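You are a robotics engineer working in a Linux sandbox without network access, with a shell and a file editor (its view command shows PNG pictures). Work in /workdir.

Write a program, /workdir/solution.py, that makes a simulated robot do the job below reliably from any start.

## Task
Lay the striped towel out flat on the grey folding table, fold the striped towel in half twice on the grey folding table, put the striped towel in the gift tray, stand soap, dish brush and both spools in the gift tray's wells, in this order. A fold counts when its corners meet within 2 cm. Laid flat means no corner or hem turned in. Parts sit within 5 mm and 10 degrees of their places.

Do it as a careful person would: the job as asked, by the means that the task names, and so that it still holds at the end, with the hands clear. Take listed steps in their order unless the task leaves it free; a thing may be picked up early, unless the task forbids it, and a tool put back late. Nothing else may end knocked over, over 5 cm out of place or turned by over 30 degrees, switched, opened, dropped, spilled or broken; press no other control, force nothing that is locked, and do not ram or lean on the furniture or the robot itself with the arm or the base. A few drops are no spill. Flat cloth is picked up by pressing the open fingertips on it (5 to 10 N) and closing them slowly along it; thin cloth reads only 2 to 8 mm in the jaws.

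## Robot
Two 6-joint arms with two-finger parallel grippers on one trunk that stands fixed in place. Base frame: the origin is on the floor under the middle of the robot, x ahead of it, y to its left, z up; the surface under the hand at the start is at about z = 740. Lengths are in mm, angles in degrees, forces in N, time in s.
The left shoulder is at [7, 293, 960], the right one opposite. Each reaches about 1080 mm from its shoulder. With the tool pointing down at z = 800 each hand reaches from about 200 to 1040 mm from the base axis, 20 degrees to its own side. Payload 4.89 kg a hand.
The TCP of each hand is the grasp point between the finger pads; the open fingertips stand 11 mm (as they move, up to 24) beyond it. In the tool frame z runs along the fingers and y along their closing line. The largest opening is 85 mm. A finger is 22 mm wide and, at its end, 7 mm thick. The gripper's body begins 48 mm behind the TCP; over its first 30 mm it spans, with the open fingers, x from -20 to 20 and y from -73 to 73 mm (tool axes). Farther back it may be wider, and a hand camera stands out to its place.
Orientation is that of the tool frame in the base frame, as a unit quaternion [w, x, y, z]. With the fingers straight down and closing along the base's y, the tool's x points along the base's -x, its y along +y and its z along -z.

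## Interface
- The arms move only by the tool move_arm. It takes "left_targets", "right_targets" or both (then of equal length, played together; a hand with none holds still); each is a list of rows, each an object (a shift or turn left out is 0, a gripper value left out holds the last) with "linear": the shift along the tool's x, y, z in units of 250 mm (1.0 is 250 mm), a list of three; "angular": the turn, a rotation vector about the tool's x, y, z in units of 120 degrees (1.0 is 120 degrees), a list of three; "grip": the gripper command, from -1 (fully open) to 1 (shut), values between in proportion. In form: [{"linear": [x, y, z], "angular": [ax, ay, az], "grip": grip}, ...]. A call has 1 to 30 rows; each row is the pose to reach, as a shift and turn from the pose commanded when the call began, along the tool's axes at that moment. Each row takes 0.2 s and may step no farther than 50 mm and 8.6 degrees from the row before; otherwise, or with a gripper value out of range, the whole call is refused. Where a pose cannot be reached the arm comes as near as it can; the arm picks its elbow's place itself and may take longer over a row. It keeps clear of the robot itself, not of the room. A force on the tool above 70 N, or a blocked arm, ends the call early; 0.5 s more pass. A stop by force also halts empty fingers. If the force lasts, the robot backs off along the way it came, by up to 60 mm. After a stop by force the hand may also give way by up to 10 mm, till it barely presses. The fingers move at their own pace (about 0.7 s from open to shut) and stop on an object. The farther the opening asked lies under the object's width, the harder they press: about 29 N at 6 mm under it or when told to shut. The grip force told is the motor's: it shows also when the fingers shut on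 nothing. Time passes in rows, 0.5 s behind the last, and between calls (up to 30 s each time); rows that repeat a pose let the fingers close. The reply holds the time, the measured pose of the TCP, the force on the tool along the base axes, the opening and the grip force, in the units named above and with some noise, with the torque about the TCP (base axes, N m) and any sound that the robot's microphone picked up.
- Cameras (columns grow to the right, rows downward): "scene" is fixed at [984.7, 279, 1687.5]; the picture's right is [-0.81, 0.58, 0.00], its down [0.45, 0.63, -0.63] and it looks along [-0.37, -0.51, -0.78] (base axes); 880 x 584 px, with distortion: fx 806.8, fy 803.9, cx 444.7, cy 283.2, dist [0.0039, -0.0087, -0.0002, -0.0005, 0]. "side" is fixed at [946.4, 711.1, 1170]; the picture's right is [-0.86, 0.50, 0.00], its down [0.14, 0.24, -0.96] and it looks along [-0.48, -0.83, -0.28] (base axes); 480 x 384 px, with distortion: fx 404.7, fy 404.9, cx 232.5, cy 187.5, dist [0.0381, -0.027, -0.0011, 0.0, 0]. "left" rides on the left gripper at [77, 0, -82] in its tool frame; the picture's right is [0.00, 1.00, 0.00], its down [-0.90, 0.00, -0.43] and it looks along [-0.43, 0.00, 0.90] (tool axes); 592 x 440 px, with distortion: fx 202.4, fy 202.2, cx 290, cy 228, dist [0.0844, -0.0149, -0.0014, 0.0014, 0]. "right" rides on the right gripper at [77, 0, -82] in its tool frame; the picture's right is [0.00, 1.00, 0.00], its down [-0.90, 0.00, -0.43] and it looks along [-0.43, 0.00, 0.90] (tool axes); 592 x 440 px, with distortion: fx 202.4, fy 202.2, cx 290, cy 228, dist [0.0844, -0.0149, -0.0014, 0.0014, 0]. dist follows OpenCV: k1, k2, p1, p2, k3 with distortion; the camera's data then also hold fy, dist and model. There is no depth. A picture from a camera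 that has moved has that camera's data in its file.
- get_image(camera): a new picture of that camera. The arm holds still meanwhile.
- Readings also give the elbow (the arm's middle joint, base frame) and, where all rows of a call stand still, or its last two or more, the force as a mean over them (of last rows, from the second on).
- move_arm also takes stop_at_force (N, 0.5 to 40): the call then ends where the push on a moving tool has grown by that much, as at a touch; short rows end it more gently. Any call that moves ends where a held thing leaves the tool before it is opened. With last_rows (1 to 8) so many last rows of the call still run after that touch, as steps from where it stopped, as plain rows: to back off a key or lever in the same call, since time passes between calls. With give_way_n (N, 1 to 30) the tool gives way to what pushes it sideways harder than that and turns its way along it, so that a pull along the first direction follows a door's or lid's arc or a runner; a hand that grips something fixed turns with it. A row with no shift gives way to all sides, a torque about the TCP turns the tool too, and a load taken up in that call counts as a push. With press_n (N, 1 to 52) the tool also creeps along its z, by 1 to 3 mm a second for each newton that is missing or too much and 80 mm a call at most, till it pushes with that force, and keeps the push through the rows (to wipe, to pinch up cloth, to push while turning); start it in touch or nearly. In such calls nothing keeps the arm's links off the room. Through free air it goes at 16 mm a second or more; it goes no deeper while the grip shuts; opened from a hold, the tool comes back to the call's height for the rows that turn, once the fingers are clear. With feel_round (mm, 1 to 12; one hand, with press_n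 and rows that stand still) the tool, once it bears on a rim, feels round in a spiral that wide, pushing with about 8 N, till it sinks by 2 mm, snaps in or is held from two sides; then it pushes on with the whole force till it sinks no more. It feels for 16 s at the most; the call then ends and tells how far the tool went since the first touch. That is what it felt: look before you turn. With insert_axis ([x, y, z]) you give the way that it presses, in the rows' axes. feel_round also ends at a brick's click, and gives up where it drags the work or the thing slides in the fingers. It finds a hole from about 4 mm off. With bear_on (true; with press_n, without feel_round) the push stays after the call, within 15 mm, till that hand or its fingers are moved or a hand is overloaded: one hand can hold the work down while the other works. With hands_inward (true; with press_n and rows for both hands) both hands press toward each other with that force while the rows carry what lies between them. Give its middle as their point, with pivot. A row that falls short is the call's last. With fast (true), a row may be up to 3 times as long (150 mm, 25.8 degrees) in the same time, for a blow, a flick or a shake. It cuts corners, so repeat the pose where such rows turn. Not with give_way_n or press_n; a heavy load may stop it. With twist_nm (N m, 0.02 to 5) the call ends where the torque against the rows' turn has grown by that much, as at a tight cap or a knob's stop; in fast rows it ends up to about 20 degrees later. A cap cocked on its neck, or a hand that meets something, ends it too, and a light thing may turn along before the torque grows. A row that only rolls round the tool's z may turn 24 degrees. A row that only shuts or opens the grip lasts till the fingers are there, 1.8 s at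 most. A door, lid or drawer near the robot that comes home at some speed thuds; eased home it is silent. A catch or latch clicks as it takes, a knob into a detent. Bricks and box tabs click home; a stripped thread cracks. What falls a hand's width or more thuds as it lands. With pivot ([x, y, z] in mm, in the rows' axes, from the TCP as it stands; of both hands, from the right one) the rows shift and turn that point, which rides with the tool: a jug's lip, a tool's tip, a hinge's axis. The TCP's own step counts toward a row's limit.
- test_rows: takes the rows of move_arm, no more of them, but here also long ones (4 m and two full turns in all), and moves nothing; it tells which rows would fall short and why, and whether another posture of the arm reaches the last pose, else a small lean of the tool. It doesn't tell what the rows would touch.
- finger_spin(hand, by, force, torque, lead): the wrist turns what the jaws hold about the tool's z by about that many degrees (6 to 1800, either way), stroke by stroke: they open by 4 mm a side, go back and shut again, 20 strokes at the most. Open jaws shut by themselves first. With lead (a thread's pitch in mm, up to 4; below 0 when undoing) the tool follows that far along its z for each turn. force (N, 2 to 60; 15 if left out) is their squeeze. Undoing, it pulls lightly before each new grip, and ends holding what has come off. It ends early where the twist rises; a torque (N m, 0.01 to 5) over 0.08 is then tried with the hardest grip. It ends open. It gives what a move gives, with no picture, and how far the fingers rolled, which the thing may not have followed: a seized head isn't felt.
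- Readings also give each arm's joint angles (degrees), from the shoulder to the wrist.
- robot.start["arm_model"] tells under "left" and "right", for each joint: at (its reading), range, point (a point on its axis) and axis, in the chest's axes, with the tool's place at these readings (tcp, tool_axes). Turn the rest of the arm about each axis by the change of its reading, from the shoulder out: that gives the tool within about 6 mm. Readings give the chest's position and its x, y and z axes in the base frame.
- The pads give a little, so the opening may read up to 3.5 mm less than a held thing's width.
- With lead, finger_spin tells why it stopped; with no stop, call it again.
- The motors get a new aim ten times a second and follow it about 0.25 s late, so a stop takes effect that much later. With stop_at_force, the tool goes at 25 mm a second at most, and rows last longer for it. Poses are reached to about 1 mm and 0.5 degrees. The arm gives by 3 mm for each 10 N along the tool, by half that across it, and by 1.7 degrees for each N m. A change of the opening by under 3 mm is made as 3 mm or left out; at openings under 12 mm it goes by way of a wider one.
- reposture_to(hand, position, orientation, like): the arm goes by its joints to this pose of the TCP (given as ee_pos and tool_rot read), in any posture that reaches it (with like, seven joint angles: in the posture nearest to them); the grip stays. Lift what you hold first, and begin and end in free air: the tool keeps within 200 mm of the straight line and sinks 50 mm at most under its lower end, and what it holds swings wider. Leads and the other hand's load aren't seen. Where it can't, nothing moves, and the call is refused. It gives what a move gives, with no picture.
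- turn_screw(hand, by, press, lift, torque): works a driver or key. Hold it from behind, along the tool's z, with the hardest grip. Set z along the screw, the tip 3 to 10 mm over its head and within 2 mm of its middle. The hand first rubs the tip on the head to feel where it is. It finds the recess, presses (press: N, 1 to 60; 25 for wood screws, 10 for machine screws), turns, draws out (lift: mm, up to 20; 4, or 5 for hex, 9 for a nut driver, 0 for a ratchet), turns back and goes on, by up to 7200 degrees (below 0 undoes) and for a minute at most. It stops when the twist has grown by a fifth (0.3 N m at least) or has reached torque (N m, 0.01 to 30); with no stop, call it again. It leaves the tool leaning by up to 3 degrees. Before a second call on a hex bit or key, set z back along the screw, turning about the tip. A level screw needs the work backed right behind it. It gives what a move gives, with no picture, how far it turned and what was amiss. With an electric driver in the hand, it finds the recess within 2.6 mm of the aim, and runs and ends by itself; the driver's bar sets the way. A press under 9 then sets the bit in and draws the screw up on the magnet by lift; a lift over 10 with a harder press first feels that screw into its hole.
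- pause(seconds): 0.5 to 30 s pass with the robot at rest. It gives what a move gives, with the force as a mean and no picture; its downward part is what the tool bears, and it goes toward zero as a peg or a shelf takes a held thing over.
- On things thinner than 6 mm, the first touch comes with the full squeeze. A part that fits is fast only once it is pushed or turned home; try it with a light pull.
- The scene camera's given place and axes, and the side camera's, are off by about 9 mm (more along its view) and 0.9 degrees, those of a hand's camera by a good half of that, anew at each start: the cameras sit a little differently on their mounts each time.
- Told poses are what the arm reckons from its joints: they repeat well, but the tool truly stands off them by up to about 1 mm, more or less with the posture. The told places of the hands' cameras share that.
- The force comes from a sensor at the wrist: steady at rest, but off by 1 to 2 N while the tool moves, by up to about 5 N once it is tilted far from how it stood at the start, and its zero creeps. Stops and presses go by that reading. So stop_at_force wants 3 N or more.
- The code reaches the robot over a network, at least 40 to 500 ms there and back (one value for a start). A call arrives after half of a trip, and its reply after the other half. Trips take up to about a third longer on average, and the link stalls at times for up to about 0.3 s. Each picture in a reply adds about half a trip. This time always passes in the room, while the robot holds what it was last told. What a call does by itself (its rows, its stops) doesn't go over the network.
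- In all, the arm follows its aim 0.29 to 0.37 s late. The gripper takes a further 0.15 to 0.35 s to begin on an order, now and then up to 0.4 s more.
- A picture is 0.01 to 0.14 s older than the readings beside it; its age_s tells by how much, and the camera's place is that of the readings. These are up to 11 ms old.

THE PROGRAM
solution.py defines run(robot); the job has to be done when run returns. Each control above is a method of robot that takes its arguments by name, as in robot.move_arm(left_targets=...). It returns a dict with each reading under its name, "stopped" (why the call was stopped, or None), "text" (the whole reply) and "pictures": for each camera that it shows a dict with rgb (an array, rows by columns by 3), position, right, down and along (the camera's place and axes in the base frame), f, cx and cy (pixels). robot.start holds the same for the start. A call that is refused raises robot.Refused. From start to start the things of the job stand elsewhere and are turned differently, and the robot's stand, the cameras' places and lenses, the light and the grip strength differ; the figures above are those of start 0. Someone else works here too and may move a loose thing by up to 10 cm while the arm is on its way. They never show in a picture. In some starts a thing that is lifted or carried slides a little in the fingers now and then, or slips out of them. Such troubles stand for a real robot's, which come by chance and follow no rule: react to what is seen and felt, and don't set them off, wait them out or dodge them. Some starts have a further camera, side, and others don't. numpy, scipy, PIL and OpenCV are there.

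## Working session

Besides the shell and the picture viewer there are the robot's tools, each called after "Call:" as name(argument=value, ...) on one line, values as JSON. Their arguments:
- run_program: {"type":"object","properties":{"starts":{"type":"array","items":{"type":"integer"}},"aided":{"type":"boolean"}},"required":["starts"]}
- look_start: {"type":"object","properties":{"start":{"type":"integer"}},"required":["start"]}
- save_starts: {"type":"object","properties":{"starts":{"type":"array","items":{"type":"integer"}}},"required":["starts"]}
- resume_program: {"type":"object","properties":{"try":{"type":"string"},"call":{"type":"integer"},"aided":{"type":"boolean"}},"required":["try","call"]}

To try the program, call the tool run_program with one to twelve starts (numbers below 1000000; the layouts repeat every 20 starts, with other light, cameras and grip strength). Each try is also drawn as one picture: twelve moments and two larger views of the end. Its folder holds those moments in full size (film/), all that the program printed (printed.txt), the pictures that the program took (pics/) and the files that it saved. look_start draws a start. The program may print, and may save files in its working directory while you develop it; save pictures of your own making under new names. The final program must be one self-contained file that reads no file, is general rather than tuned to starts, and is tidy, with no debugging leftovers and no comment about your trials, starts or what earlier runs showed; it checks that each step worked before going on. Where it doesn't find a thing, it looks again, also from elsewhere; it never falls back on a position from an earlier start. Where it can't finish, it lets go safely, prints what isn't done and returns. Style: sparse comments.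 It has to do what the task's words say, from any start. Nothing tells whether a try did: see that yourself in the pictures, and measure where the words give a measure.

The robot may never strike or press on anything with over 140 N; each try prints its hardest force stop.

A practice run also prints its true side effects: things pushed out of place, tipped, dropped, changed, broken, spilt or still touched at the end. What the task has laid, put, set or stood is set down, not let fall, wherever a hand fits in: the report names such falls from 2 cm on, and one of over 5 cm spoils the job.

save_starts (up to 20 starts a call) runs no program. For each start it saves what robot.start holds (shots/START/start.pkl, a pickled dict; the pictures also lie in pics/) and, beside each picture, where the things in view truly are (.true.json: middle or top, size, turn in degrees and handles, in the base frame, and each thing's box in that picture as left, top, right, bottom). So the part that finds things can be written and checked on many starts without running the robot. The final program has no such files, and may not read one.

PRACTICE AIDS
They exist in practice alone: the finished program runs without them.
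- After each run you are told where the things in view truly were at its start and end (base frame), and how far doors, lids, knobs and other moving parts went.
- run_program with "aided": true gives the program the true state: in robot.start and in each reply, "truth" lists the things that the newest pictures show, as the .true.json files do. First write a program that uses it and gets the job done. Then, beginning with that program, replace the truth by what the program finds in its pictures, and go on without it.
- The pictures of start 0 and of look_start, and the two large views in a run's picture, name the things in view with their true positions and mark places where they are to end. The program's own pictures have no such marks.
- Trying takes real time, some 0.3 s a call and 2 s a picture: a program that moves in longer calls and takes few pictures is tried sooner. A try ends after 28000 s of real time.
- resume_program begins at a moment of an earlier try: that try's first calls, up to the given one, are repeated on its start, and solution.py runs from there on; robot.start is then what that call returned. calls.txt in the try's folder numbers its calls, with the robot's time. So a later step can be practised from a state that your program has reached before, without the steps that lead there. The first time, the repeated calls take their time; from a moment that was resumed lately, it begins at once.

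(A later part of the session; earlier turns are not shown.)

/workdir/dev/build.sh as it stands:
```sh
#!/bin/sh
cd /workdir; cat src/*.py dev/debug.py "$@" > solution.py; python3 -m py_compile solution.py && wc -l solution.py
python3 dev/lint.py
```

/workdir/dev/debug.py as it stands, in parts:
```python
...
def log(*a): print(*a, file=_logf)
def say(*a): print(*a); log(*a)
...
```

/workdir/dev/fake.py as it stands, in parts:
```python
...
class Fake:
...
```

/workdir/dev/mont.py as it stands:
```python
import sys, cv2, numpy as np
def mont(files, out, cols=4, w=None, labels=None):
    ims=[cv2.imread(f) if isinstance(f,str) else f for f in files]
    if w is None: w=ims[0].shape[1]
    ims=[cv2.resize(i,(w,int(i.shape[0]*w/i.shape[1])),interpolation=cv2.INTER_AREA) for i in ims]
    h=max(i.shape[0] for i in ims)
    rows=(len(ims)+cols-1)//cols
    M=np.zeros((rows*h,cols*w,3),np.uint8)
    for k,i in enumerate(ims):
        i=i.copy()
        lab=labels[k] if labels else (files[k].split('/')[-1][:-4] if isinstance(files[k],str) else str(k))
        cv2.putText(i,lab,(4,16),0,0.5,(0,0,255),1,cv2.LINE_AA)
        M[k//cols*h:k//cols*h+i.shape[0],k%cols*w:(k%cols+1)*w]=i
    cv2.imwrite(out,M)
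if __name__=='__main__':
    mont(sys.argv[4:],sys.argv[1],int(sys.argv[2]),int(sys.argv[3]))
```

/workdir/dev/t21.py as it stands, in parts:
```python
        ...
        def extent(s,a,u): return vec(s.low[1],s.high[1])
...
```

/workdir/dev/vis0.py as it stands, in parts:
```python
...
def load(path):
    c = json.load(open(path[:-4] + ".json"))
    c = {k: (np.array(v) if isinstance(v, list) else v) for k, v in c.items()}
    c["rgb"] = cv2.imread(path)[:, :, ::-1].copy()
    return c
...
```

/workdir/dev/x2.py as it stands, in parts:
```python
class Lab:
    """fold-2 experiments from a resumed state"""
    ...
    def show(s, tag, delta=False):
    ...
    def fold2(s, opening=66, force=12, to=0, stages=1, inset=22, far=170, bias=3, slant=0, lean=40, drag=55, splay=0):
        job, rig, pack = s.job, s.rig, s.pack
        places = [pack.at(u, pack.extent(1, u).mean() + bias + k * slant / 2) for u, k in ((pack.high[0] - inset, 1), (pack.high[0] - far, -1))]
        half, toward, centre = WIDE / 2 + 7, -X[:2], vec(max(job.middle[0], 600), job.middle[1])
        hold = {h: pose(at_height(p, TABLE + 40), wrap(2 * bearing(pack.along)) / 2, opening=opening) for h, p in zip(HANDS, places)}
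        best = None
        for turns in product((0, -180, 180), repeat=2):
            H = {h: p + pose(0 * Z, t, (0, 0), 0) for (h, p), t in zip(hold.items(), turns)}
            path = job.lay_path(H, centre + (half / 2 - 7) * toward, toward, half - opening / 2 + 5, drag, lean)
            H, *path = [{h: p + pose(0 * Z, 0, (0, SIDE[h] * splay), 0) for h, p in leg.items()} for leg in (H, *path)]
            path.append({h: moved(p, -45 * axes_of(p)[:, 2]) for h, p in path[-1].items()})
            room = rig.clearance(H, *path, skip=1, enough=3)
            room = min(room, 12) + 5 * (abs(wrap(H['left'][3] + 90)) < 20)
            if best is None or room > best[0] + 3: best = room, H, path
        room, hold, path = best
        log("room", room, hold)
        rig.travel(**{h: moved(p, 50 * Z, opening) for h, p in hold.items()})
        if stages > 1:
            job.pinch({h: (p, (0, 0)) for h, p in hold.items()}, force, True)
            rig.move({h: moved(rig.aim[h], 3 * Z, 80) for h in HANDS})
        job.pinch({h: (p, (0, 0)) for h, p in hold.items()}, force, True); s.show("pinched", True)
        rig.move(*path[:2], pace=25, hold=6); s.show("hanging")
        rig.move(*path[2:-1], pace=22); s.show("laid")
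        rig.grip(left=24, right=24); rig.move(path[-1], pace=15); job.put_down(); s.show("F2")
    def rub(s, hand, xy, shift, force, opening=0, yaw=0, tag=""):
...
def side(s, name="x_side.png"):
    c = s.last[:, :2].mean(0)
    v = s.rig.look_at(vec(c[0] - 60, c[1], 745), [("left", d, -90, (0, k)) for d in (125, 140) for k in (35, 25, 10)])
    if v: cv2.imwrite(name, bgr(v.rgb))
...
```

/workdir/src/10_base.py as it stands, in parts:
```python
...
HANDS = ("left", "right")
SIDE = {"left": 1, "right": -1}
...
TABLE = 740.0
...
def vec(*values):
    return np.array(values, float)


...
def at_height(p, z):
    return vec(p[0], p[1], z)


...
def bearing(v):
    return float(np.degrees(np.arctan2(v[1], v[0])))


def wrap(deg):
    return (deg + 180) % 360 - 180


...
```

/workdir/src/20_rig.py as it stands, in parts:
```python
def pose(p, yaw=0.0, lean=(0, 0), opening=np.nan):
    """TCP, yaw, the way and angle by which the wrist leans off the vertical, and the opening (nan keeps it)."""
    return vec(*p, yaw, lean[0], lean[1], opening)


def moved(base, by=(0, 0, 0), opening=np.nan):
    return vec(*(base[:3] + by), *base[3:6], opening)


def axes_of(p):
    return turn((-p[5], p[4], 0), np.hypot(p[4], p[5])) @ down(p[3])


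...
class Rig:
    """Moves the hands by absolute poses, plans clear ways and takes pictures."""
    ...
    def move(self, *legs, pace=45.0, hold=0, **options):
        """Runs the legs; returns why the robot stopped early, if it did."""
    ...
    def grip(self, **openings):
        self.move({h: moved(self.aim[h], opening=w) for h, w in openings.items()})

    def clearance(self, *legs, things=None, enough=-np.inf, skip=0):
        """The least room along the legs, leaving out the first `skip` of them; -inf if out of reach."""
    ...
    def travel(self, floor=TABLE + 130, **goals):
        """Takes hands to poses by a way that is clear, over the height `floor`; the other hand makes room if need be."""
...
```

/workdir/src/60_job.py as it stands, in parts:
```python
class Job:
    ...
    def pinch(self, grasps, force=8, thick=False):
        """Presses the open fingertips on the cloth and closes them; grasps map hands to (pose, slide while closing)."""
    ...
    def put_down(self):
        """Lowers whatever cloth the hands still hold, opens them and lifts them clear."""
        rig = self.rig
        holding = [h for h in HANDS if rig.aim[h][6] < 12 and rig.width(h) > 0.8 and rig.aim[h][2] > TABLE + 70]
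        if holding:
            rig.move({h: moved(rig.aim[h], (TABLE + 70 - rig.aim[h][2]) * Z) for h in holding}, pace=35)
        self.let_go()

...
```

View /tmp/a.png

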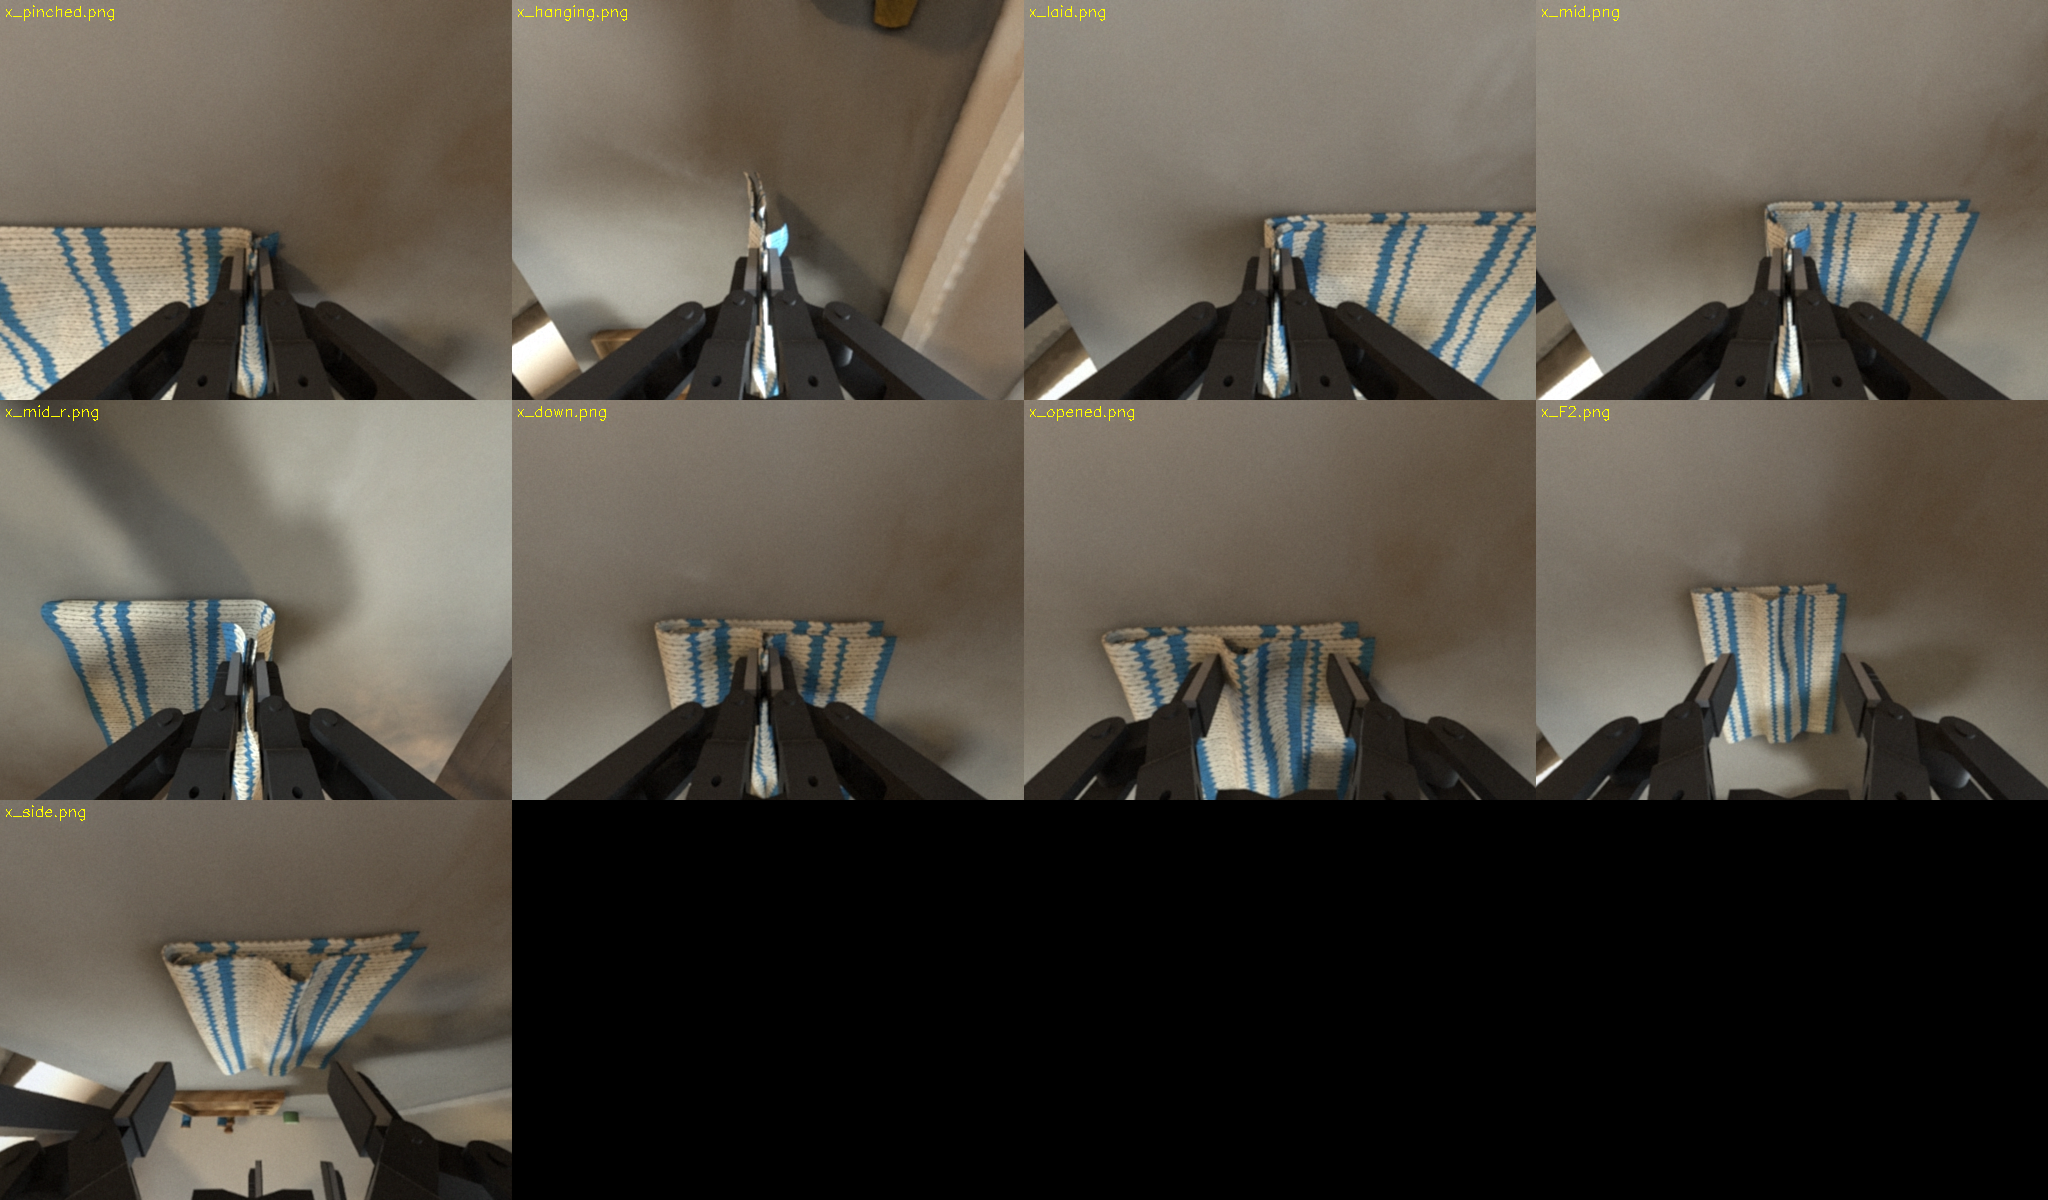

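```bash
cd /workdir && cat > dev/f8.py <<'E'
import sys,re,glob,numpy as np
np.set_printoptions(suppress=True,precision=0,linewidth=200)
print("      open | centring L outer, inner, R | ang | pull OB IB IT OT | w | ev outer inner | eu outer inner| nest")
rows=[]
for run in sys.argv[1:]:
  for d in sorted(glob.glob('/workdir/runs/%s*'%run)):
    L=open(d+'/log.txt').read().split('\n'); flat=F=None; st={}; par=''
    for n,l in enumerate(L):
        m=re.match(r'TOWEL (?:\d+s )?(FLAT|F1|F2|pinched|laid) (\[\[.*?\]\])',l)
        if not m: continue
        tag,C=m.group(1),np.array(eval(m.group(2)),float)
        if tag=='FLAT': flat=C; F=None
        elif tag=='F1': F=C; st={}; n0=n
        elif F is None: continue
        elif tag!='F2': st[tag]=C; st[tag+'n']=n
        elif 'laid' in st:
            if flat is not None: top=(0,3) if flat[0,1]>flat[1,1] else (1,2)
            else: top=(0,3) if F[[0,3],2].sum()>F[[1,2],2].sum() else (1,2)
            low=(1,2) if top==(0,3) else (0,3)
            t=sorted(top,key=lambda i:F[i,0]); l_=sorted(low,key=lambda i:F[i,0]); o=[t[0],l_[0],l_[1],t[1]]
            A=F[o]; P=st['pinched'][o]-A
            k=next(k for k in range(n0,n) if 'press_n' in L[k] and 'hold' in L[k])
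            p=[np.array(x.split(),float) for x in re.findall(r' p\[(.*?)\]',L[k])]; w0=re.findall(r' w([\d.]+)',L[k]); yaw=re.findall(r' y(-?\d+)',L[k])
            e=(A[2]+A[3]-A[0]-A[1])[:2]; e/=np.linalg.norm(e)
            c=[(p[0]-(A[0]+A[3])/2)[:2]@e,(p[0]-(A[1]+A[2])/2)[:2]@e,(p[1]-A.mean(0))[:2]@e]
            W=re.findall(r' w([\d.]+)',L[st['pinchedn']-1]); B=C[o]
            rows.append((float(w0[0]),c[0],"%s %3.0f | %4.1f %4.1f %4.1f | %3.0f %3.0f %3.0f %3.0f | %4s %4s | %3.0f %3.0f | %3.0f %3.0f | %3.0f"%(d[-11:].replace('start','')[-6:],float(w0[0]),*c,*np.abs(P[:,0]),*W[:2],B[3,0]-B[0,0],B[2,0]-B[1,0],B[3,1]-B[0,1],B[2,1]-B[1,1],(B[1,0]+B[2,0]-B[0,0]-B[3,0])/2)))
for r in sorted(rows,key=lambda r:(round(r[0]/6),r[1])): print(r[2])
E
python3 dev/f8.py 031 04 051
```

```text
      open | centring L outer, inner, R | ang | pull OB IB IT OT | w | ev outer inner | eu outer inner| nest
051_71  67 |  2.5  9.5 -0.0 |  30  28  27  27 |  3.7  4.1 |  10 -12 |   4  10 |   9
051_74  68 |  3.7 11.2  6.1 |  29  28  24  32 |  4.3  4.8 |  21  41 |  22   1 |   4
051_66  68 |  4.9  0.9  4.6 |  27  28  24  25 | 12.4  4.0 |  16  14 |  -6  -4 |  13
051_69  67 |  5.0  5.5  3.9 |  31  24  34  34 |  4.0  4.0 |   6 -22 |  -1   9 |  14
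046_51  68 |  6.1  1.1  5.4 |  30  30  28  32 |  5.9  3.7 |   2   8 |  -1  -1 |  10
049_51  66 |  6.6  1.6  4.7 |  27  27  32  35 |  8.4  8.1 |   3  46 |   4  15 |  52
031_11  67 |  6.7  7.2  7.4 |  34  34  30  30 |  5.3  3.6 |  -4 -11 |   0  -7 |   4
051_68  67 |  7.0  4.0  3.2 |  29  28  30  30 |  8.4  6.0 |  -1  -7 |  -2   9 |  13
051_75  67 |  7.7  1.6  1.5 |  32  29  23  24 |  4.4  6.1 |   7  19 |  -4   0 |   7
/031_0  66 |  8.1  3.1  9.2 |  32  32  28  31 |  6.5  4.4 |  -5   4 |  -1   1 |  10
031_12  68 |  8.2  6.7  7.7 |  34  34  26  30 |  4.0  7.3 |   5   1 | -11  -3 |  15
/031_3  68 |  8.5 18.0 10.5 |  31  30  28  30 |  6.3  4.0 |  -4 -24 |  20  22 |  12
/031_1  68 |  9.4  6.9  8.5 |  34  33  27  29 |  5.3  5.5 |  -5   3 |  -7 -10 |  12
/031_6  68 |  9.6  9.1  9.9 |  33  33  36  41 |  4.3  8.8 |   1 -12 | -14   0 |  12
/031_8  68 | 10.7  6.7 12.4 |  33  33  37  34 |  4.0  4.0 |   0  -3 | -12  -7 |  16
051_61  65 | 11.6 10.0  6.5 |  36  35  33  40 |  4.4  3.7 | -12 -15 |   4  14 |  12
051_68  80 |  1.1  7.6  3.5 |  33  32  31  32 |  9.6  4.0 |  -4  38 |   3 -26 |  31
051_64  80 |  2.7  7.2  5.1 |  35  32  30  33 |  8.9  8.9 |  -5 -21 |   1   3 |  13
051_65  80 |  2.8  8.9  1.4 |  34  32  30  32 |  9.8 10.9 |  -4  46 |   2 -10 |  41
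051_65  80 |  3.3  8.8  2.2 |  34  30  30  32 |  9.8  3.9 |   2 -23 |   6  16 |  24
051_71  79 |  3.8  8.0 -0.1 |  34  29  31  34 |  8.5  7.8 |   1  50 |  -4 -15 |  36
051_62  79 |  4.2  9.2  4.8 |  34  32  30  31 |  9.9  9.7 | -13  47 |   6  22 |  -7
051_69  79 |  6.5  2.5  3.6 |  33  32  30  34 |  8.3  3.2 |   1   5 | -11 -13 |  14
051_61  80 |  8.1  6.6  6.1 |  37  34  27  35 |  8.9  5.9 |   3   0 | -12   1 |  34
051_67  80 |  9.1  0.6  3.4 |  34  31  28  34 |  8.4  3.6 | -10   2 |  -3   3 |  12
044_40  84 | -1.7  7.8  1.9 |  56  56  45  52 |  8.4  6.8 |   7 -11 |   7  13 |  11
044_63  83 |  1.3  6.3  5.3 |  39  44  33  35 |  8.2  6.1 |   7   1 |  -5 -11 |  11
044_48  83 |  2.3  3.8  3.6 |  36  37  35  35 | 10.8  9.2 |  -5 102 |   0 -19 |  40
044_46  84 |  4.0  2.0  5.1 |  43  41  30  36 |  5.8  6.7 |  13  15 | -12  -9 |  11
044_73  83 |  6.4  3.9  4.4 |  50  50  41  50 |  7.2  6.5 |  -1   0 |   3   1 |  14
045_51  84 |  6.5  1.5  5.4 |  57  57  50  57 |  8.7  7.1 |  -7   3 |  -7  -4 |  10
```

```bash
cd /workdir && cat > dev/e18.py <<'E'
def run(robot):
    lab = Lab(robot); lab.pics = True
    lab.fold2(65, 10, bias=-0.5, lean=70); lab.side(); say("real %.0f" % (time.time() - lab.t0))
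E
python3 - <<'E'
s=open('/workdir/dev/x2.py').read()
s=s.replace('''        rig.move(*path[2:-1], pace=22); s.show("laid")
''','''        if lean > 45:
            rig.move(*path[2:-3], {h: p + pose(0 * Z, 0, 0.9 * (40 - lean) * toward, 0) for h, p in path[-3].items()}, {h: p + pose(0 * Z, 0, (40 - lean) * toward, 0) for h, p in path[-2].items()}, pace=22); s.show("laid40")
        rig.move(*(path[-2:-1] if lean > 45 else path[2:-1]), pace=22); s.show("laid")
''').replace('log("room", room, hold)','say("room %.0f" % room)')
open('/workdir/dev/x2.py','w').write(s)
E
sh dev/build.sh dev/x2.py dev/e18.py
```

```text
1579 solution.py
ATTR? self second 1172
```

Call:
resume_program(try="044_start51", call=98, aided=true)

```text
start 51: the program crashed; ended at 193 s after 3 calls; force stops 0; side effects: none; picture: runs/053_start51/film.png
truly, at the start (base frame, mm): striped towel middle [518.0, 6.0, 762.0], its own corners [[488.0, 132.0, 741.0], [568.0, 45.0, 741.0], [446.0, -28.0, 750.0], [547.0, 80.0, 774.0]], 25% lying open; grey folding table top [688.0, 103.0, 740.0], turned -90.0 degrees; gift tray top [508.0, -262.0, 745.0], turned -90.0 degrees; round soap middle [736.0, -474.0, 757.0], turned -164.0 degrees; dish brush middle [517.0, -532.0, 771.0], turned -169.0 degrees; yarn spool middle [383.0, -456.0, 765.0], turned 178.0 degrees; yarn spool middle [502.0, -453.0, 765.0], turned -135.0 degrees; gift tray middle [542.0, -262.0, 752.0], turned -90.0 degrees
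truly, at the end (base frame, mm): striped towel middle [560.0, 136.0, 743.0], its own corners [[426.0, 232.0, 748.0], [431.0, 232.0, 743.0], [697.0, 228.0, 741.0], [692.0, 229.0, 749.0]], 52% lying open; grey folding table top [688.0, 103.0, 740.0], turned -90.0 degrees; gift tray top [508.0, -262.0, 745.0], turned -90.0 degrees; round soap middle [736.0, -474.0, 757.0], turned -164.0 degrees; dish brush middle [517.0, -532.0, 771.0], turned -169.0 degrees; yarn spool middle [383.0, -456.0, 765.0], turned 178.0 degrees; yarn spool middle [502.0, -453.0, 765.0], turned -135.0 degrees; folded baby jumper middle [524.0, 655.0, 802.0], turned -90.0 degrees; folded baby jumper middle [524.0, 651.0, 777.0], turned -89.0 degrees; folded baby jumper middle [528.0, 655.0, 752.0], turned -91.0 degrees; gift tray middle [542.0, -262.0, 752.0], turned -90.0 degrees
room -26
Traceback (most recent call last):
  File "solution.py", line 1579, in run
    lab.fold2(65, 10, bias=-0.5, lean=70); lab.side(); say("real %.0f" % (time.time() - lab.t0))
    ~~~~~~~~~^^^^^^^^^^^^^^^^^^^^^^^^^^^^
  File "solution.py", line 1513, in fold2
    rig.travel(**{h: moved(p, 50 * Z, opening) for h, p in hold.items()})
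    ~~~~~~~~~~^^^^^^^^^^^^^^^^^^^^^^^^^^^^^^^^^^^^^^^^^^^^^^^^^^^^^^^^^^^
  File "solution.py", line 256, in travel
    raise Trouble("no clear way for the hands")
<run_path>.Trouble: no clear way for the hands
```

```bash
cd /workdir && cat dev/lib.py | head -20; cat dev/fake.py | head -12; cat > dev/t22.py <<'E'
exec(open('/workdir/dev/lib.py').read()); exec(open('/workdir/dev/fake.py').read())
st=pickle.load(open('/workdir/shots/11/start.pkl','rb'))
rig=Rig(Fake(st)); rig.wall=-600; rig.back=2000
for y in (70,150):
  for sgn in (-1,1):
    for lean in (40,50,60,70,80):
        out=[]
        for x in (450,500,550,600,650,700,750):
            r=[]
            for z in (35,50):
                a={h:pose((x,y+SIDE[h]*74,900),-90*SIDE[h],(0,0),4) for h in HANDS}
                b={h:pose((x,y+SIDE[h]*74,740+z),-90*SIDE[h],(sgn*lean,0),4) for h in HANDS}
                r.append(max(-99,rig.clearance(a,b,skip=2)))
            out.append('%4.0f/%-4.0f'%tuple(r))
        print(y,sgn*lean,*out)
E
python3 dev/t22.py
```

```text
import json, glob, sys, time, os, pickle
for _f in sorted(glob.glob('/workdir/src/*.py')): exec(compile(open(_f).read(), _f, 'exec'))
np.set_printoptions(suppress=True, precision=1, linewidth=200)
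sys.path.insert(0, '/workdir/dev')
from mont import mont
def loadpic(path):
    c = json.load(open(path[:-4] + ".json"))
    c["rgb"] = cv2.imread(path)[:, :, ::-1].copy()
    return c
def loadview(path, mounts, opening=85.0):
    return View(loadpic(path), 'left' if 'left' in os.path.basename(path) else 'right', mounts, opening)
import functools
@functools.cache
def truth(n):
    return json.load(open(f'/workdir/shots/{n%20}/pics/000_scene.true.json'))['things']
def thing(n, name, key):
    return [np.array(t[key]) for t in truth(n) if t['name'] == name and key in t]
def runview(run, i, mounts=None):
    p, hand, m, w, tr, clock = pickle.load(open(f'/workdir/runs/{run}/view{i:03d}.pkl', 'rb'))
    p['rgb'] = cv2.imdecode(p['rgb'], 1)
# kinematic stand-in for dry runs
class Fake:
    class Refused(Exception): pass
    def __init__(s, n):
        s.start = pickle.load(open(f'/workdir/shots/{n}/start.pkl', 'rb')); s.s = dict(s.start); s.arms = {h: Arm(s.start, h) for h in HANDS}
    def move_arm(s, **kw):
        st = dict(s.s); st['stopped'] = None
        for h in HANDS:
            rows = kw.get(h + '_targets')
            if not rows: continue
            assert len(rows) <= 30
            p0 = np.array(st[h + '_ee_pos']); R0 = Rotation.from_quat(np.roll(st[h + '_tool_rot'], -1)).as_matrix()Traceback (most recent call last):
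  File "/workdir/dev/t22.py", line 3, in <module>
    rig=Rig(Fake(st)); rig.wall=-600; rig.back=2000
            ~~~~^^^^
  File "<string>", line 5, in __init__
OSError: [Errno 36] File name too long: "/workdir/shots/{'stopped': None, 'text': 'clock: 0.0\\nleft_ee_pos: [560.4, -0.6, 1014.2]\\nleft_tool_rot: [0.0, 0.0, 1.0, 0.0]\\nleft_force: [0.0, 0.0, 0.0]\\nleft_wrist_torque: [0.0, 0.0, 0.0]\\nleft_gripper_width: 85.1\\nleft_gripper_force: 0.1\\nleft_joint angles: [28.2, 22.1, 0.0, 82.3, 104.4, 90.0, 28.2]\\nleft_elbow: [197.9, 338.1, 1353.9]\\nright_ee_pos: [462.6, -436.2, 1008.7]\\nright_tool_rot: [0.0, -0.001, 1.0, 0.0]\\nright_force: [0.0, 0.0, 0.0]\\nright_wrist_torque: [0.0, 0.0, 0.0]\\nright_gripper_width: 85.1\\nright_gripper_force: 0.2\\nright_joint angles: [-21.8, -12.5, 0.0, 121.0, 108.5, 90.0, -21.8]\\nright_elbow: [-23.0, -379.0, 1375.0]\\nchest position: [0.0, -0.1, 960.1]\\nchest axes: [[1.0, 0.0004, 0.0], [-0.0004, 1.0, 0.0], [0.0, 0.0, 1.0]]', 'clock': 0.0, 'left_ee_pos': [560.4, -0.6, 1014.2], 'left_tool_rot': [0.0, 0.0, 1.0, 0.0], 'left_force': [0.0, 0.0, 0.0], 'left_wrist_torque': [0.0, 0.0, 0.0], 'left_gripper_width': 85.1, 'left_gripper_force': 0.1, 'left_joint angles': [28.2, 22.1, 0.0, 82.3, 104.4, 90.0, 28.2], 'left_elbow': [197.9, 338.1, 1353.9], 'right_ee_pos': [462.6, -436.2, 1008.7], 'right_tool_rot': [0.0, -0.001, 1.0, 0.0], 'right_force': [0.0, 0.0, 0.0], 'right_wrist_torque': [0.0, 0.0, 0.0], 'right_gripper_width': 85.1, 'right_gripper_force': 0.2, 'right_joint angles': [-21.8, -12.5, 0.0, 121.0, 108.5, 90.0, -21.8], 'right_elbow': [-23.0, -379.0, 1375.0], 'chest position': [0.0, -0.1, 960.1], 'chest axes': [[1.0, 0.0004, 0.0], [-0.0004, 1.0, 0.0], [0.0, 0.0, 1.0]], 'pictures': {'scene': {'position': array([ 835.5,  487.5, 1589.6]), 'right':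 array([-0.8,  0.6,  0. ]), 'down': array([ 0.4,  0.6, -0.7]), 'along': array([-0.4, -0.6, -0.7]), 'f': 770.7, 'cx': 444.7, 'cy': 283.2, 'fy': 767.9, 'dist': array([ 0., -0., -0., -0.,  0.]), 'model': 'radial', 'age_s': 0.112, 'rgb': array([[[136, 127, 113],\n        [135, 125, 110],\n        [138, 127, 113],\n        ...,\n        [ 82,  85,  88],\n        [ 81,  84,  90],\n        [ 80,  83,  89]],\n\n       [[138, 131, 115],\n        [135, 127, 113],\n        [137, 128, 114],\n        ...,\n        [ 84,  87,  89],\n        [ 82,  86,  90],\n        [ 80,  84,  89]],\n\n       [[136, 128, 113],\n        [133, 126, 110],\n        [136, 128, 112],\n        ...,\n        [ 82,  83,  87],\n        [ 81,  83,  89],\n        [ 79,  82,  86]],\n\n       ...,\n\n       [[101,  98,  89],\n        [100,  96,  89],\n        [100,  95,  90],\n        ...,\n        [ 32,  27,  22],\n        [ 33,  27,  22],\n        [ 35,  29,  23]],\n\n       [[102,  97,  89],\n        [ 99,  94,  87],\n        [100,  95,  90],\n        ...,\n        [ 35,  30,  26],\n        [ 33,  30,  24],\n        [ 33,  27,  23]],\n\n       [[ 97,  96,  87],\n        [ 96,  91,  85],\n        [ 99,  94,  87],\n        ...,\n        [ 32,  29,  21],\n        [ 33,  29,  21],\n        [ 31,  25,  20]]], shape=(584, 880, 3), dtype=uint8)}, 'right': {'position': array([ 385. , -436.4, 1090. ]), 'right': array([-0.,  1., -0.]), 'down': array([0.9, 0. , 0.4]), 'along': array([ 0.4,  0. , -0.9]), 'f': 202.4, 'cx': 290.0, 'cy': 228.0, 'fy': 202.2, 'dist': array([ 0.1, -0. , -0. ,  0. ,  0. ]), 'model': 'radial', 'age_s': 0.109, 'rgb': array([[[127, 131, 129],\n        [127, 129, 127],\n        [126, 129, 125],\n        ...,\n        [ 43,  35,  31],\n        [ 42,  35,  28],\n        [ 45,  37,  31]],\n\n       [[125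, 127, 124],\n        [126, 128, 125],\n        [125, 127, 124],\n        ...,\n        [ 42,  35,  31],\n        [ 42,  36,  30],\n        [ 42,  35,  30]],\n\n       [[127, 128, 125],\n        [126, 130, 126],\n        [128, 130, 126],\n        ...,\n        [ 43,  36,  31],\n        [ 45,  38,  31],\n        [ 41,  35,  28]],\n\n       ...,\n\n       [[ 27,  26,  25],\n        [ 30,  30,  27],\n        [ 30,  31,  28],\n        ...,\n        [129, 126, 120],\n        [130, 127, 121],\n        [127, 125, 118]],\n\n       [[ 27,  27,  25],\n        [ 28,  28,  26],\n        [ 28,  29,  26],\n        ...,\n        [127, 124, 118],\n        [129, 126, 119],\n        [130, 127, 120]],\n\n       [[ 29,  28,  26],\n        [ 26,  26,  25],\n        [ 28,  30,  29],\n        ...,\n        [130, 128, 121],\n        [130, 128, 121],\n        [132, 129, 122]]], shape=(440, 592, 3), dtype=uint8)}, 'left': {'position': array([ 484.4,   -0.1, 1095.5]), 'right': array([-0.,  1., -0.]), 'down': array([0.9, 0. , 0.4]), 'along': array([ 0.4, -0. , -0.9]), 'f': 202.4, 'cx': 290.0, 'cy': 228.0, 'fy': 202.2, 'dist': array([ 0.1, -0. , -0. ,  0. ,  0. ]), 'model': 'radial', 'age_s': 0.098, 'rgb': array([[[168, 169, 162],\n        [168, 170, 163],\n        [168, 168, 162],\n        ...,\n        [192, 198, 200],\n        [193, 199, 201],\n        [193, 198, 200]],\n\n       [[166, 167, 161],\n        [168, 169, 163],\n        [168, 169, 163],\n        ...,\n        [192, 198, 200],\n        [192, 199, 201],\n        [195, 200, 202]],\n\n       [[166, 166, 161],\n        [167, 169, 163],\n        [167, 169, 162],\n        ...,\n        [192, 198, 200],\n        [193, 199, 200],\n        [194, 200, 202]],\n\n       ...,\n\n       [[ 37,  38,  38],\n        [ 38,  39,  40],\n        [ 39,  42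,  44],\n        ...,\n        [ 29,  28,  30],\n        [ 28,  28,  29],\n        [ 27,  29,  29]],\n\n       [[ 39,  41,  42],\n        [ 40,  42,  43],\n        [ 40,  42,  44],\n        ...,\n        [ 28,  27,  29],\n        [ 28,  28,  29],\n        [ 28,  30,  29]],\n\n       [[ 41,  43,  45],\n        [ 43,  46,  48],\n        [ 43,  46,  48],\n        ...,\n        [ 29,  28,  30],\n        [ 28,  28,  29],\n        [ 29,  28,  30]]], shape=(440, 592, 3), dtype=uint8)}, 'side': {'position': array([ 511.1,  819.7, 1094.5]), 'right': array([-1. ,  0.1,  0. ]), 'down': array([ 0. ,  0.2, -1. ]), 'along': array([-0.1, -1. , -0.2]), 'f': 523.4, 'cx': 232.5, 'cy': 187.5, 'fy': 523.6, 'dist': array([ 0., -0., -0.,  0.,  0.]), 'model': 'radial', 'age_s': 0.108, 'rgb': array([[[ 91,  84,  73],\n        [ 90,  82,  71],\n        [ 92,  84,  74],\n        ...,\n        [130, 122, 109],\n        [131, 123, 110],\n        [131, 123, 110]],\n\n       [[ 91,  85,  73],\n        [ 90,  83,  72],\n        [ 93,  85,  75],\n        ...,\n        [129, 120, 108],\n        [130, 120, 107],\n        [132, 123, 110]],\n\n       [[ 89,  82,  70],\n        [ 89,  83,  71],\n        [ 93,  85,  74],\n        ...,\n        [129, 119, 107],\n        [130, 119, 107],\n        [131, 120, 108]],\n\n       ...,\n\n       [[187, 193, 193],\n        [187, 192, 194],\n        [189, 194, 196],\n        ...,\n        [ 42,  45,  50],\n        [ 42,  45,  50],\n        [ 43,  46,  49]],\n\n       [[186, 192, 193],\n        [188, 192, 193],\n        [189, 194, 196],\n        ...,\n        [ 42,  45,  49],\n        [ 42,  45,  49],\n        [ 42,  45,  49]],\n\n       [[187, 190, 193],\n        [189, 193, 195],\n        [189, 194, 195],\n        ...,\n        [ 42,  45,  49],\n        [ 41,  45,  48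],\n        [ 42,  44,  49]]], shape=(384, 480, 3), dtype=uint8)}}, 'arm_model': {'left': {'at': [28.22, 22.13, 0.0, 82.28, 104.42, 89.98, 28.23], 'range': [[-170.0, 170.0], [-95.0, 112.0], [0.0, 0.0], [2.0, 164.0], [-66.0, 273.0], [-170.0, 170.0], [-175.0, 175.0]], 'point': [[60.0, 420.0, 0.0], [-5.2, 298.4, 0.0], [-5.2, 298.4, 0.0], [197.8, 338.1, 393.7], [532.3, 158.6, 296.1], [472.3, 46.7, 296.1], [560.4, -0.6, 196.2]], 'axis': [[0.0, 0.0, -1.0], [0.4728, 0.8812, 0.0], [0.0, 0.0, 0.0], [0.4728, 0.8812, 0.0], [-0.4728, -0.8812, 0.0], [0.8812, -0.4728, 0.0002], [0.0, 0.0004, 1.0]], 'slides': [False, False, False, False, False, False, False], 'tcp': [560.4, -0.7, 54.1], 'tool_axes': [[-1.0, -0.0003, 0.0], [-0.0003, 1.0, -0.0004], [0.0, -0.0004, -1.0]]}, 'right': {'at': [-21.77, -12.52, 0.0, 121.0, 108.5, 89.97, -21.8], 'range': [[-170.0, 170.0], [-95.0, 112.0], [0.0, 0.0], [2.0, 164.0], [-66.0, 273.0], [-170.0, 170.0], [-175.0, 175.0]], 'point': [[60.0, -420.0, 0.0], [111.2, -291.8, 0.0], [111.2, -291.8, 0.0], [-23.0, -379.3, 414.9], [322.3, -517.2, 290.7], [369.4, -399.3, 290.7], [462.3, -436.3, 190.7]], 'axis': [[0.0, 0.0, 1.0], [0.3709, 0.9287, 0.0], [0.0, 0.0, 0.0], [0.3709, 0.9287, 0.0], [-0.3709, -0.9287, 0.0], [-0.9287, 0.3709, -0.0005], [0.0007, 0.0003, -1.0]], 'slides': [False, False, False, False, False, False, False], 'tcp': [462.4, -436.3, 48.7], 'tool_axes': [[-1.0, -0.0005, -0.0007], [-0.0005, 1.0, 0.0003], [0.0007, 0.0003, -1.0]]}}}/start.pkl"
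```

```bash
cd /workdir && sed -i 's/Fake(st)/Fake(11)/' dev/t22.py && python3 dev/t22.py 2>&1 | cut -c1-200 | tail -22
```

```text
70 -40    4/4       4/4       4/4       4/4       4/4       4/4       4/4   
70 -50    4/4       4/4       4/4       4/4       4/4       4/4       4/4   
70 -60    4/4       4/4       4/4       4/4       4/4       4/4       4/4   
70 -70  -30/-15   -30/-16   -31/-16   -31/-16   -32/-17   -32/-17   -32/-17 
70 -80  -99/-99   -99/-99   -79/-64   -78/-63   -78/-63   -78/-63   -79/-64 
70 40    4/4       4/4       4/4       4/4       4/4     -99/-99   -99/-99 
70 50    4/4       4/4       4/4       4/4       4/4     -99/-99   -99/-99 
70 60    4/4       4/4       4/4       4/4     -99/-99   -99/-99   -99/-99 
70 70    4/4       4/4       4/4     -99/-99   -99/-99   -99/-99   -99/-99 
70 80    2/4       2/4     -99/-99   -99/-99   -99/-99   -99/-99   -99/-99 
150 -40    4/4       4/4       4/4       4/4       4/4       4/4       4/4   
150 -50    4/4       4/4       4/4       4/4       4/4       4/4       4/4   
150 -60  -99/4       4/4       4/4       5/4       4/4       4/4       4/4   
150 -70  -99/-99   -99/-99   -33/-18   -32/-17   -32/-17   -33/-18   -33/-18 
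150 -80  -99/-99   -99/-99   -99/-99   -99/-99   -78/-64   -78/-63   -79/-64 
150 40    4/4       4/4       4/4       4/4       4/-99   -99/-99   -99/-99 
150 50    4/4       4/4       4/4       4/4     -99/-99   -99/-99   -99/-99 
150 60    4/4       4/4       4/4     -99/-99   -99/-99   -99/-99   -99/-99 
150 70    4/4       4/4     -99/-99   -99/-99   -99/-99   -99/-99   -99/-99 
150 80    2/4     -99/-99   -99/-99   -99/-99   -99/-99   -99/-99   -99/-99 
```

```bash
cd /workdir && sed -i 's/lean=70/lean=60/' dev/e18.py && sh dev/build.sh dev/x2.py dev/e18.py
```

```text
1579 solution.py
ATTR? self second 1172
```

Call:
resume_program(try="044_start51", call=98, aided=true)

```text
start 51: the program ran to its end; ended at 232 s after 21 calls; force stops 0; side effects: none; picture: runs/054_start51/film.png
truly, at the start (base frame, mm): striped towel middle [518.0, 6.0, 762.0], its own corners [[488.0, 132.0, 741.0], [568.0, 45.0, 741.0], [446.0, -28.0, 750.0], [547.0, 80.0, 774.0]], 25% lying open; grey folding table top [688.0, 103.0, 740.0], turned -90.0 degrees; gift tray top [508.0, -262.0, 745.0], turned -90.0 degrees; round soap middle [736.0, -474.0, 757.0], turned -164.0 degrees; dish brush middle [517.0, -532.0, 771.0], turned -169.0 degrees; yarn spool middle [383.0, -456.0, 765.0], turned 178.0 degrees; yarn spool middle [502.0, -453.0, 765.0], turned -135.0 degrees; gift tray middle [542.0, -262.0, 752.0], turned -90.0 degrees
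truly, at the end (base frame, mm): striped towel middle [591.0, 127.0, 744.0], its own corners [[642.0, 224.0, 741.0], [653.0, 220.0, 741.0], [660.0, 221.0, 742.0], [647.0, 222.0, 752.0]], 26% lying open; grey folding table top [688.0, 103.0, 740.0], turned -90.0 degrees; gift tray top [508.0, -262.0, 745.0], turned -90.0 degrees; round soap middle [736.0, -474.0, 757.0], turned -164.0 degrees; dish brush middle [517.0, -532.0, 771.0], turned -169.0 degrees; yarn spool middle [383.0, -456.0, 765.0], turned 178.0 degrees; yarn spool middle [502.0, -453.0, 765.0], turned -135.0 degrees; gift tray middle [542.0, -262.0, 752.0], turned -90.0 degrees; yellow baby jumper middle [878.0, 479.0, 765.0], its own corners (two of the hem, then the upper outer ends) [[837.0, 550.0, 742.0], [944.0, 368.0, 745.0], [929.0, 508.0, 744.0], [921.0, 507.0, 741.0]], the middle of its top edge [915.0, 535.0, 755.0], 21% lying open
room 6
pinched   [[30,1,-1],[30,1,0],[-31,4,0],[-39,4,0]]  top 31 w 4.7 7.1
hanging   [[-20,-2,4],[-10,-2,4],[13,1,0],[18,3,16]] xy 38 3d 40 top 168 w 4.7 3.7
laid40    [[-8,2,0],[2,-2,0],[10,-1,1],[-4,0,11]] xy 18 3d 18 top 38 w 4.3 3.7
laid      [[-8,2,0],[2,-2,0],[10,-1,1],[-4,1,11]] xy 18 3d 18 top 36 w 4.0 3.7
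F2        [[-8,2,0],[2,-2,0],[10,-1,1],[-4,0,11]] xy 18 3d 18 top 20 w 49.9 50.5
real 148
```

```bash
cd /workdir && cat >> dev/x2.py <<'E'
def grab(s, opening=65, force=10, inset=22, far=170, bias=-0.5):
    job, rig, pack = s.job, s.rig, s.pack
    places = [pack.at(u, pack.extent(1, u).mean() + bias) for u in (pack.high[0] - inset, pack.high[0] - far)]
    yaw = wrap(2 * bearing(pack.along)) / 2
    s.hold = {h: pose(at_height(p, TABLE + 40), (yaw % 180) - 180 * (h == "left"), opening=opening) for h, p in zip(HANDS, places)}
    rig.travel(**{h: moved(p, 50 * Z, opening) for h, p in s.hold.items()})
    job.pinch({h: (p, (0, 0)) for h, p in s.hold.items()}, force, True); s.show("pinched", True)
def relay(s, first, last=40, sign=-1, drag=55, side=0, hang=False, pace=22, spread=0):
    """lift and lay again; leans are toward the way of the drag"""
    job, rig = s.job, s.rig; y = job.middle[1]; half = (s.hold["left"][1] - s.hold["right"][1]) / 2 + spread
    end = 600 + sign * 62 - (30 if sign > 0 else 0)
    def at(back, height, lean, dy=0):
        tip = vec(end - sign * back, y + dy, TABLE + height); axis = vec(sign * np.sin(np.radians(lean)), 0, np.cos(np.radians(lean)))
        return {h: pose(tip + 25 * axis + SIDE[h] * half * Y, -90 * SIDE[h], (sign * lean, 0)) for h in HANDS}
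    L = 108; now = rig.aim["left"]
    up = {h: pose(at_height(rig.aim[h][:2] + (np.sign(s.last[:, 0].mean() - now[0]) * 70 if now[2] < 800 and abs(now[3+1]) > 5 else 0, 0), TABLE + L + 50), rig.aim[h][3]) for h in HANDS}
    rig.move(up, at(L + drag + 20, L + 25, first, -side), pace=25, hold=5)
    if hang: s.show("hang %d" % first)
    rig.move(at(L + drag - 55, L - 20, first, -side * 0.6), at(20, 30, last), at(0, 14, last), pace=pace); s.show("lay %d %d %d s%d" % (sign, first, last, side))
def release(s):
    rig = s.rig
    rig.grip(left=24, right=24); rig.move({h: moved(rig.aim[h], -45 * axes_of(rig.aim[h])[:, 2]) for h in HANDS}, pace=15); s.job.put_down(); s.show("F2")
Lab.grab, Lab.relay, Lab.release = grab, relay, release
E
cat > dev/e18.py <<'E'
def run(robot):
    lab = Lab(robot)
    lab.grab()
    lab.relay(0, hang=True); lab.relay(55, 55, hang=True); lab.relay(-35, 30); lab.relay(0, 40, 1); lab.relay(30, 40, side=60); lab.relay(30, 40, drag=150); lab.relay(0, hang=True)
    lab.release(); say("real %.0f" % (time.time() - lab.t0))
E
sh dev/build.sh dev/x2.py dev/e18.py
```

```text
1604 solution.py
ATTR? self second 1172
```

Call:
resume_program(try="044_start51", call=98, aided=true)

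```text
start 51: the program ran to its end; ended at 270 s after 25 calls; force stops 0; side effects: none; picture: runs/055_start51/film.png
truly, at the start (base frame, mm): striped towel middle [518.0, 6.0, 762.0], its own corners [[488.0, 132.0, 741.0], [568.0, 45.0, 741.0], [446.0, -28.0, 750.0], [547.0, 80.0, 774.0]], 25% lying open; grey folding table top [688.0, 103.0, 740.0], turned -90.0 degrees; gift tray top [508.0, -262.0, 745.0], turned -90.0 degrees; round soap middle [736.0, -474.0, 757.0], turned -164.0 degrees; dish brush middle [517.0, -532.0, 771.0], turned -169.0 degrees; yarn spool middle [383.0, -456.0, 765.0], turned 178.0 degrees; yarn spool middle [502.0, -453.0, 765.0], turned -135.0 degrees; gift tray middle [542.0, -262.0, 752.0], turned -90.0 degrees
truly, at the end (base frame, mm): striped towel middle [584.0, 123.0, 744.0], its own corners [[634.0, 224.0, 741.0], [656.0, 210.0, 741.0], [661.0, 211.0, 743.0], [644.0, 215.0, 751.0]], 27% lying open; grey folding table top [688.0, 103.0, 740.0], turned -90.0 degrees; gift tray top [508.0, -262.0, 745.0], turned -90.0 degrees; round soap middle [736.0, -474.0, 757.0], turned -164.0 degrees; dish brush middle [517.0, -532.0, 771.0], turned -169.0 degrees; yarn spool middle [383.0, -456.0, 765.0], turned 178.0 degrees; yarn spool middle [502.0, -453.0, 765.0], turned -135.0 degrees; gift tray middle [542.0, -262.0, 752.0], turned -90.0 degrees
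pinched   [[30,1,-1],[29,0,0],[-23,0,0],[-27,-1,-1]]  top 29 w 6.5 4.0
hang 0    [[-19,5,14],[-9,-1,9],[11,-5,0],[16,0,18]] xy 35 3d 36 top 157 w 3.7 4.0
lay -1 0 40 s0 [[-12,6,0],[3,-2,0],[12,-4,1],[-2,0,11]] xy 26 3d 26 top 35 w 3.7 4.0
hang 55   [[-14,6,5],[-10,0,3],[12,-6,0],[13,0,20]] xy 29 3d 31 top 149 w 3.7 3.7
lay -1 55 55 s0 [[-9,6,0],[3,0,0],[11,-6,1],[-5,0,11]] xy 23 3d 23 top 30 w 3.7 3.7
lay -1 -35 30 s0 [[-16,7,0],[4,-2,0],[14,-5,0],[-2,0,11]] xy 32 3d 32 top 37 w 3.7 3.7
lay 1 0 40 s0 [[2,7,7],[-10,-4,5],[-10,-5,2],[18,2,0]] xy 29 3d 29 top 33 w 3.1 3.7
lay -1 30 40 s60 [[-12,6,0],[6,-4,0],[12,-4,3],[-6,2,10]] xy 26 3d 26 top 34 w 3.1 3.7
lay -1 30 40 s0 [[-14,8,0],[8,-4,0],[12,-5,3],[-6,0,10]] xy 30 3d 30 top 32 w 3.1 3.7
hang 0    [[-19,7,16],[-4,-3,1],[11,-4,0],[11,0,19]] xy 32 3d 36 top 158 w 3.1 3.7
lay -1 0 40 s0 [[-15,9,0],[7,-4,0],[12,-4,3],[-5,0,10]] xy 30 3d 30 top 33 w 3.1 3.7
F2        [[-15,9,0],[7,-5,0],[12,-4,2],[-5,0,10]] xy 30 3d 30 top 28 w 50.5 50.5
real 390
```

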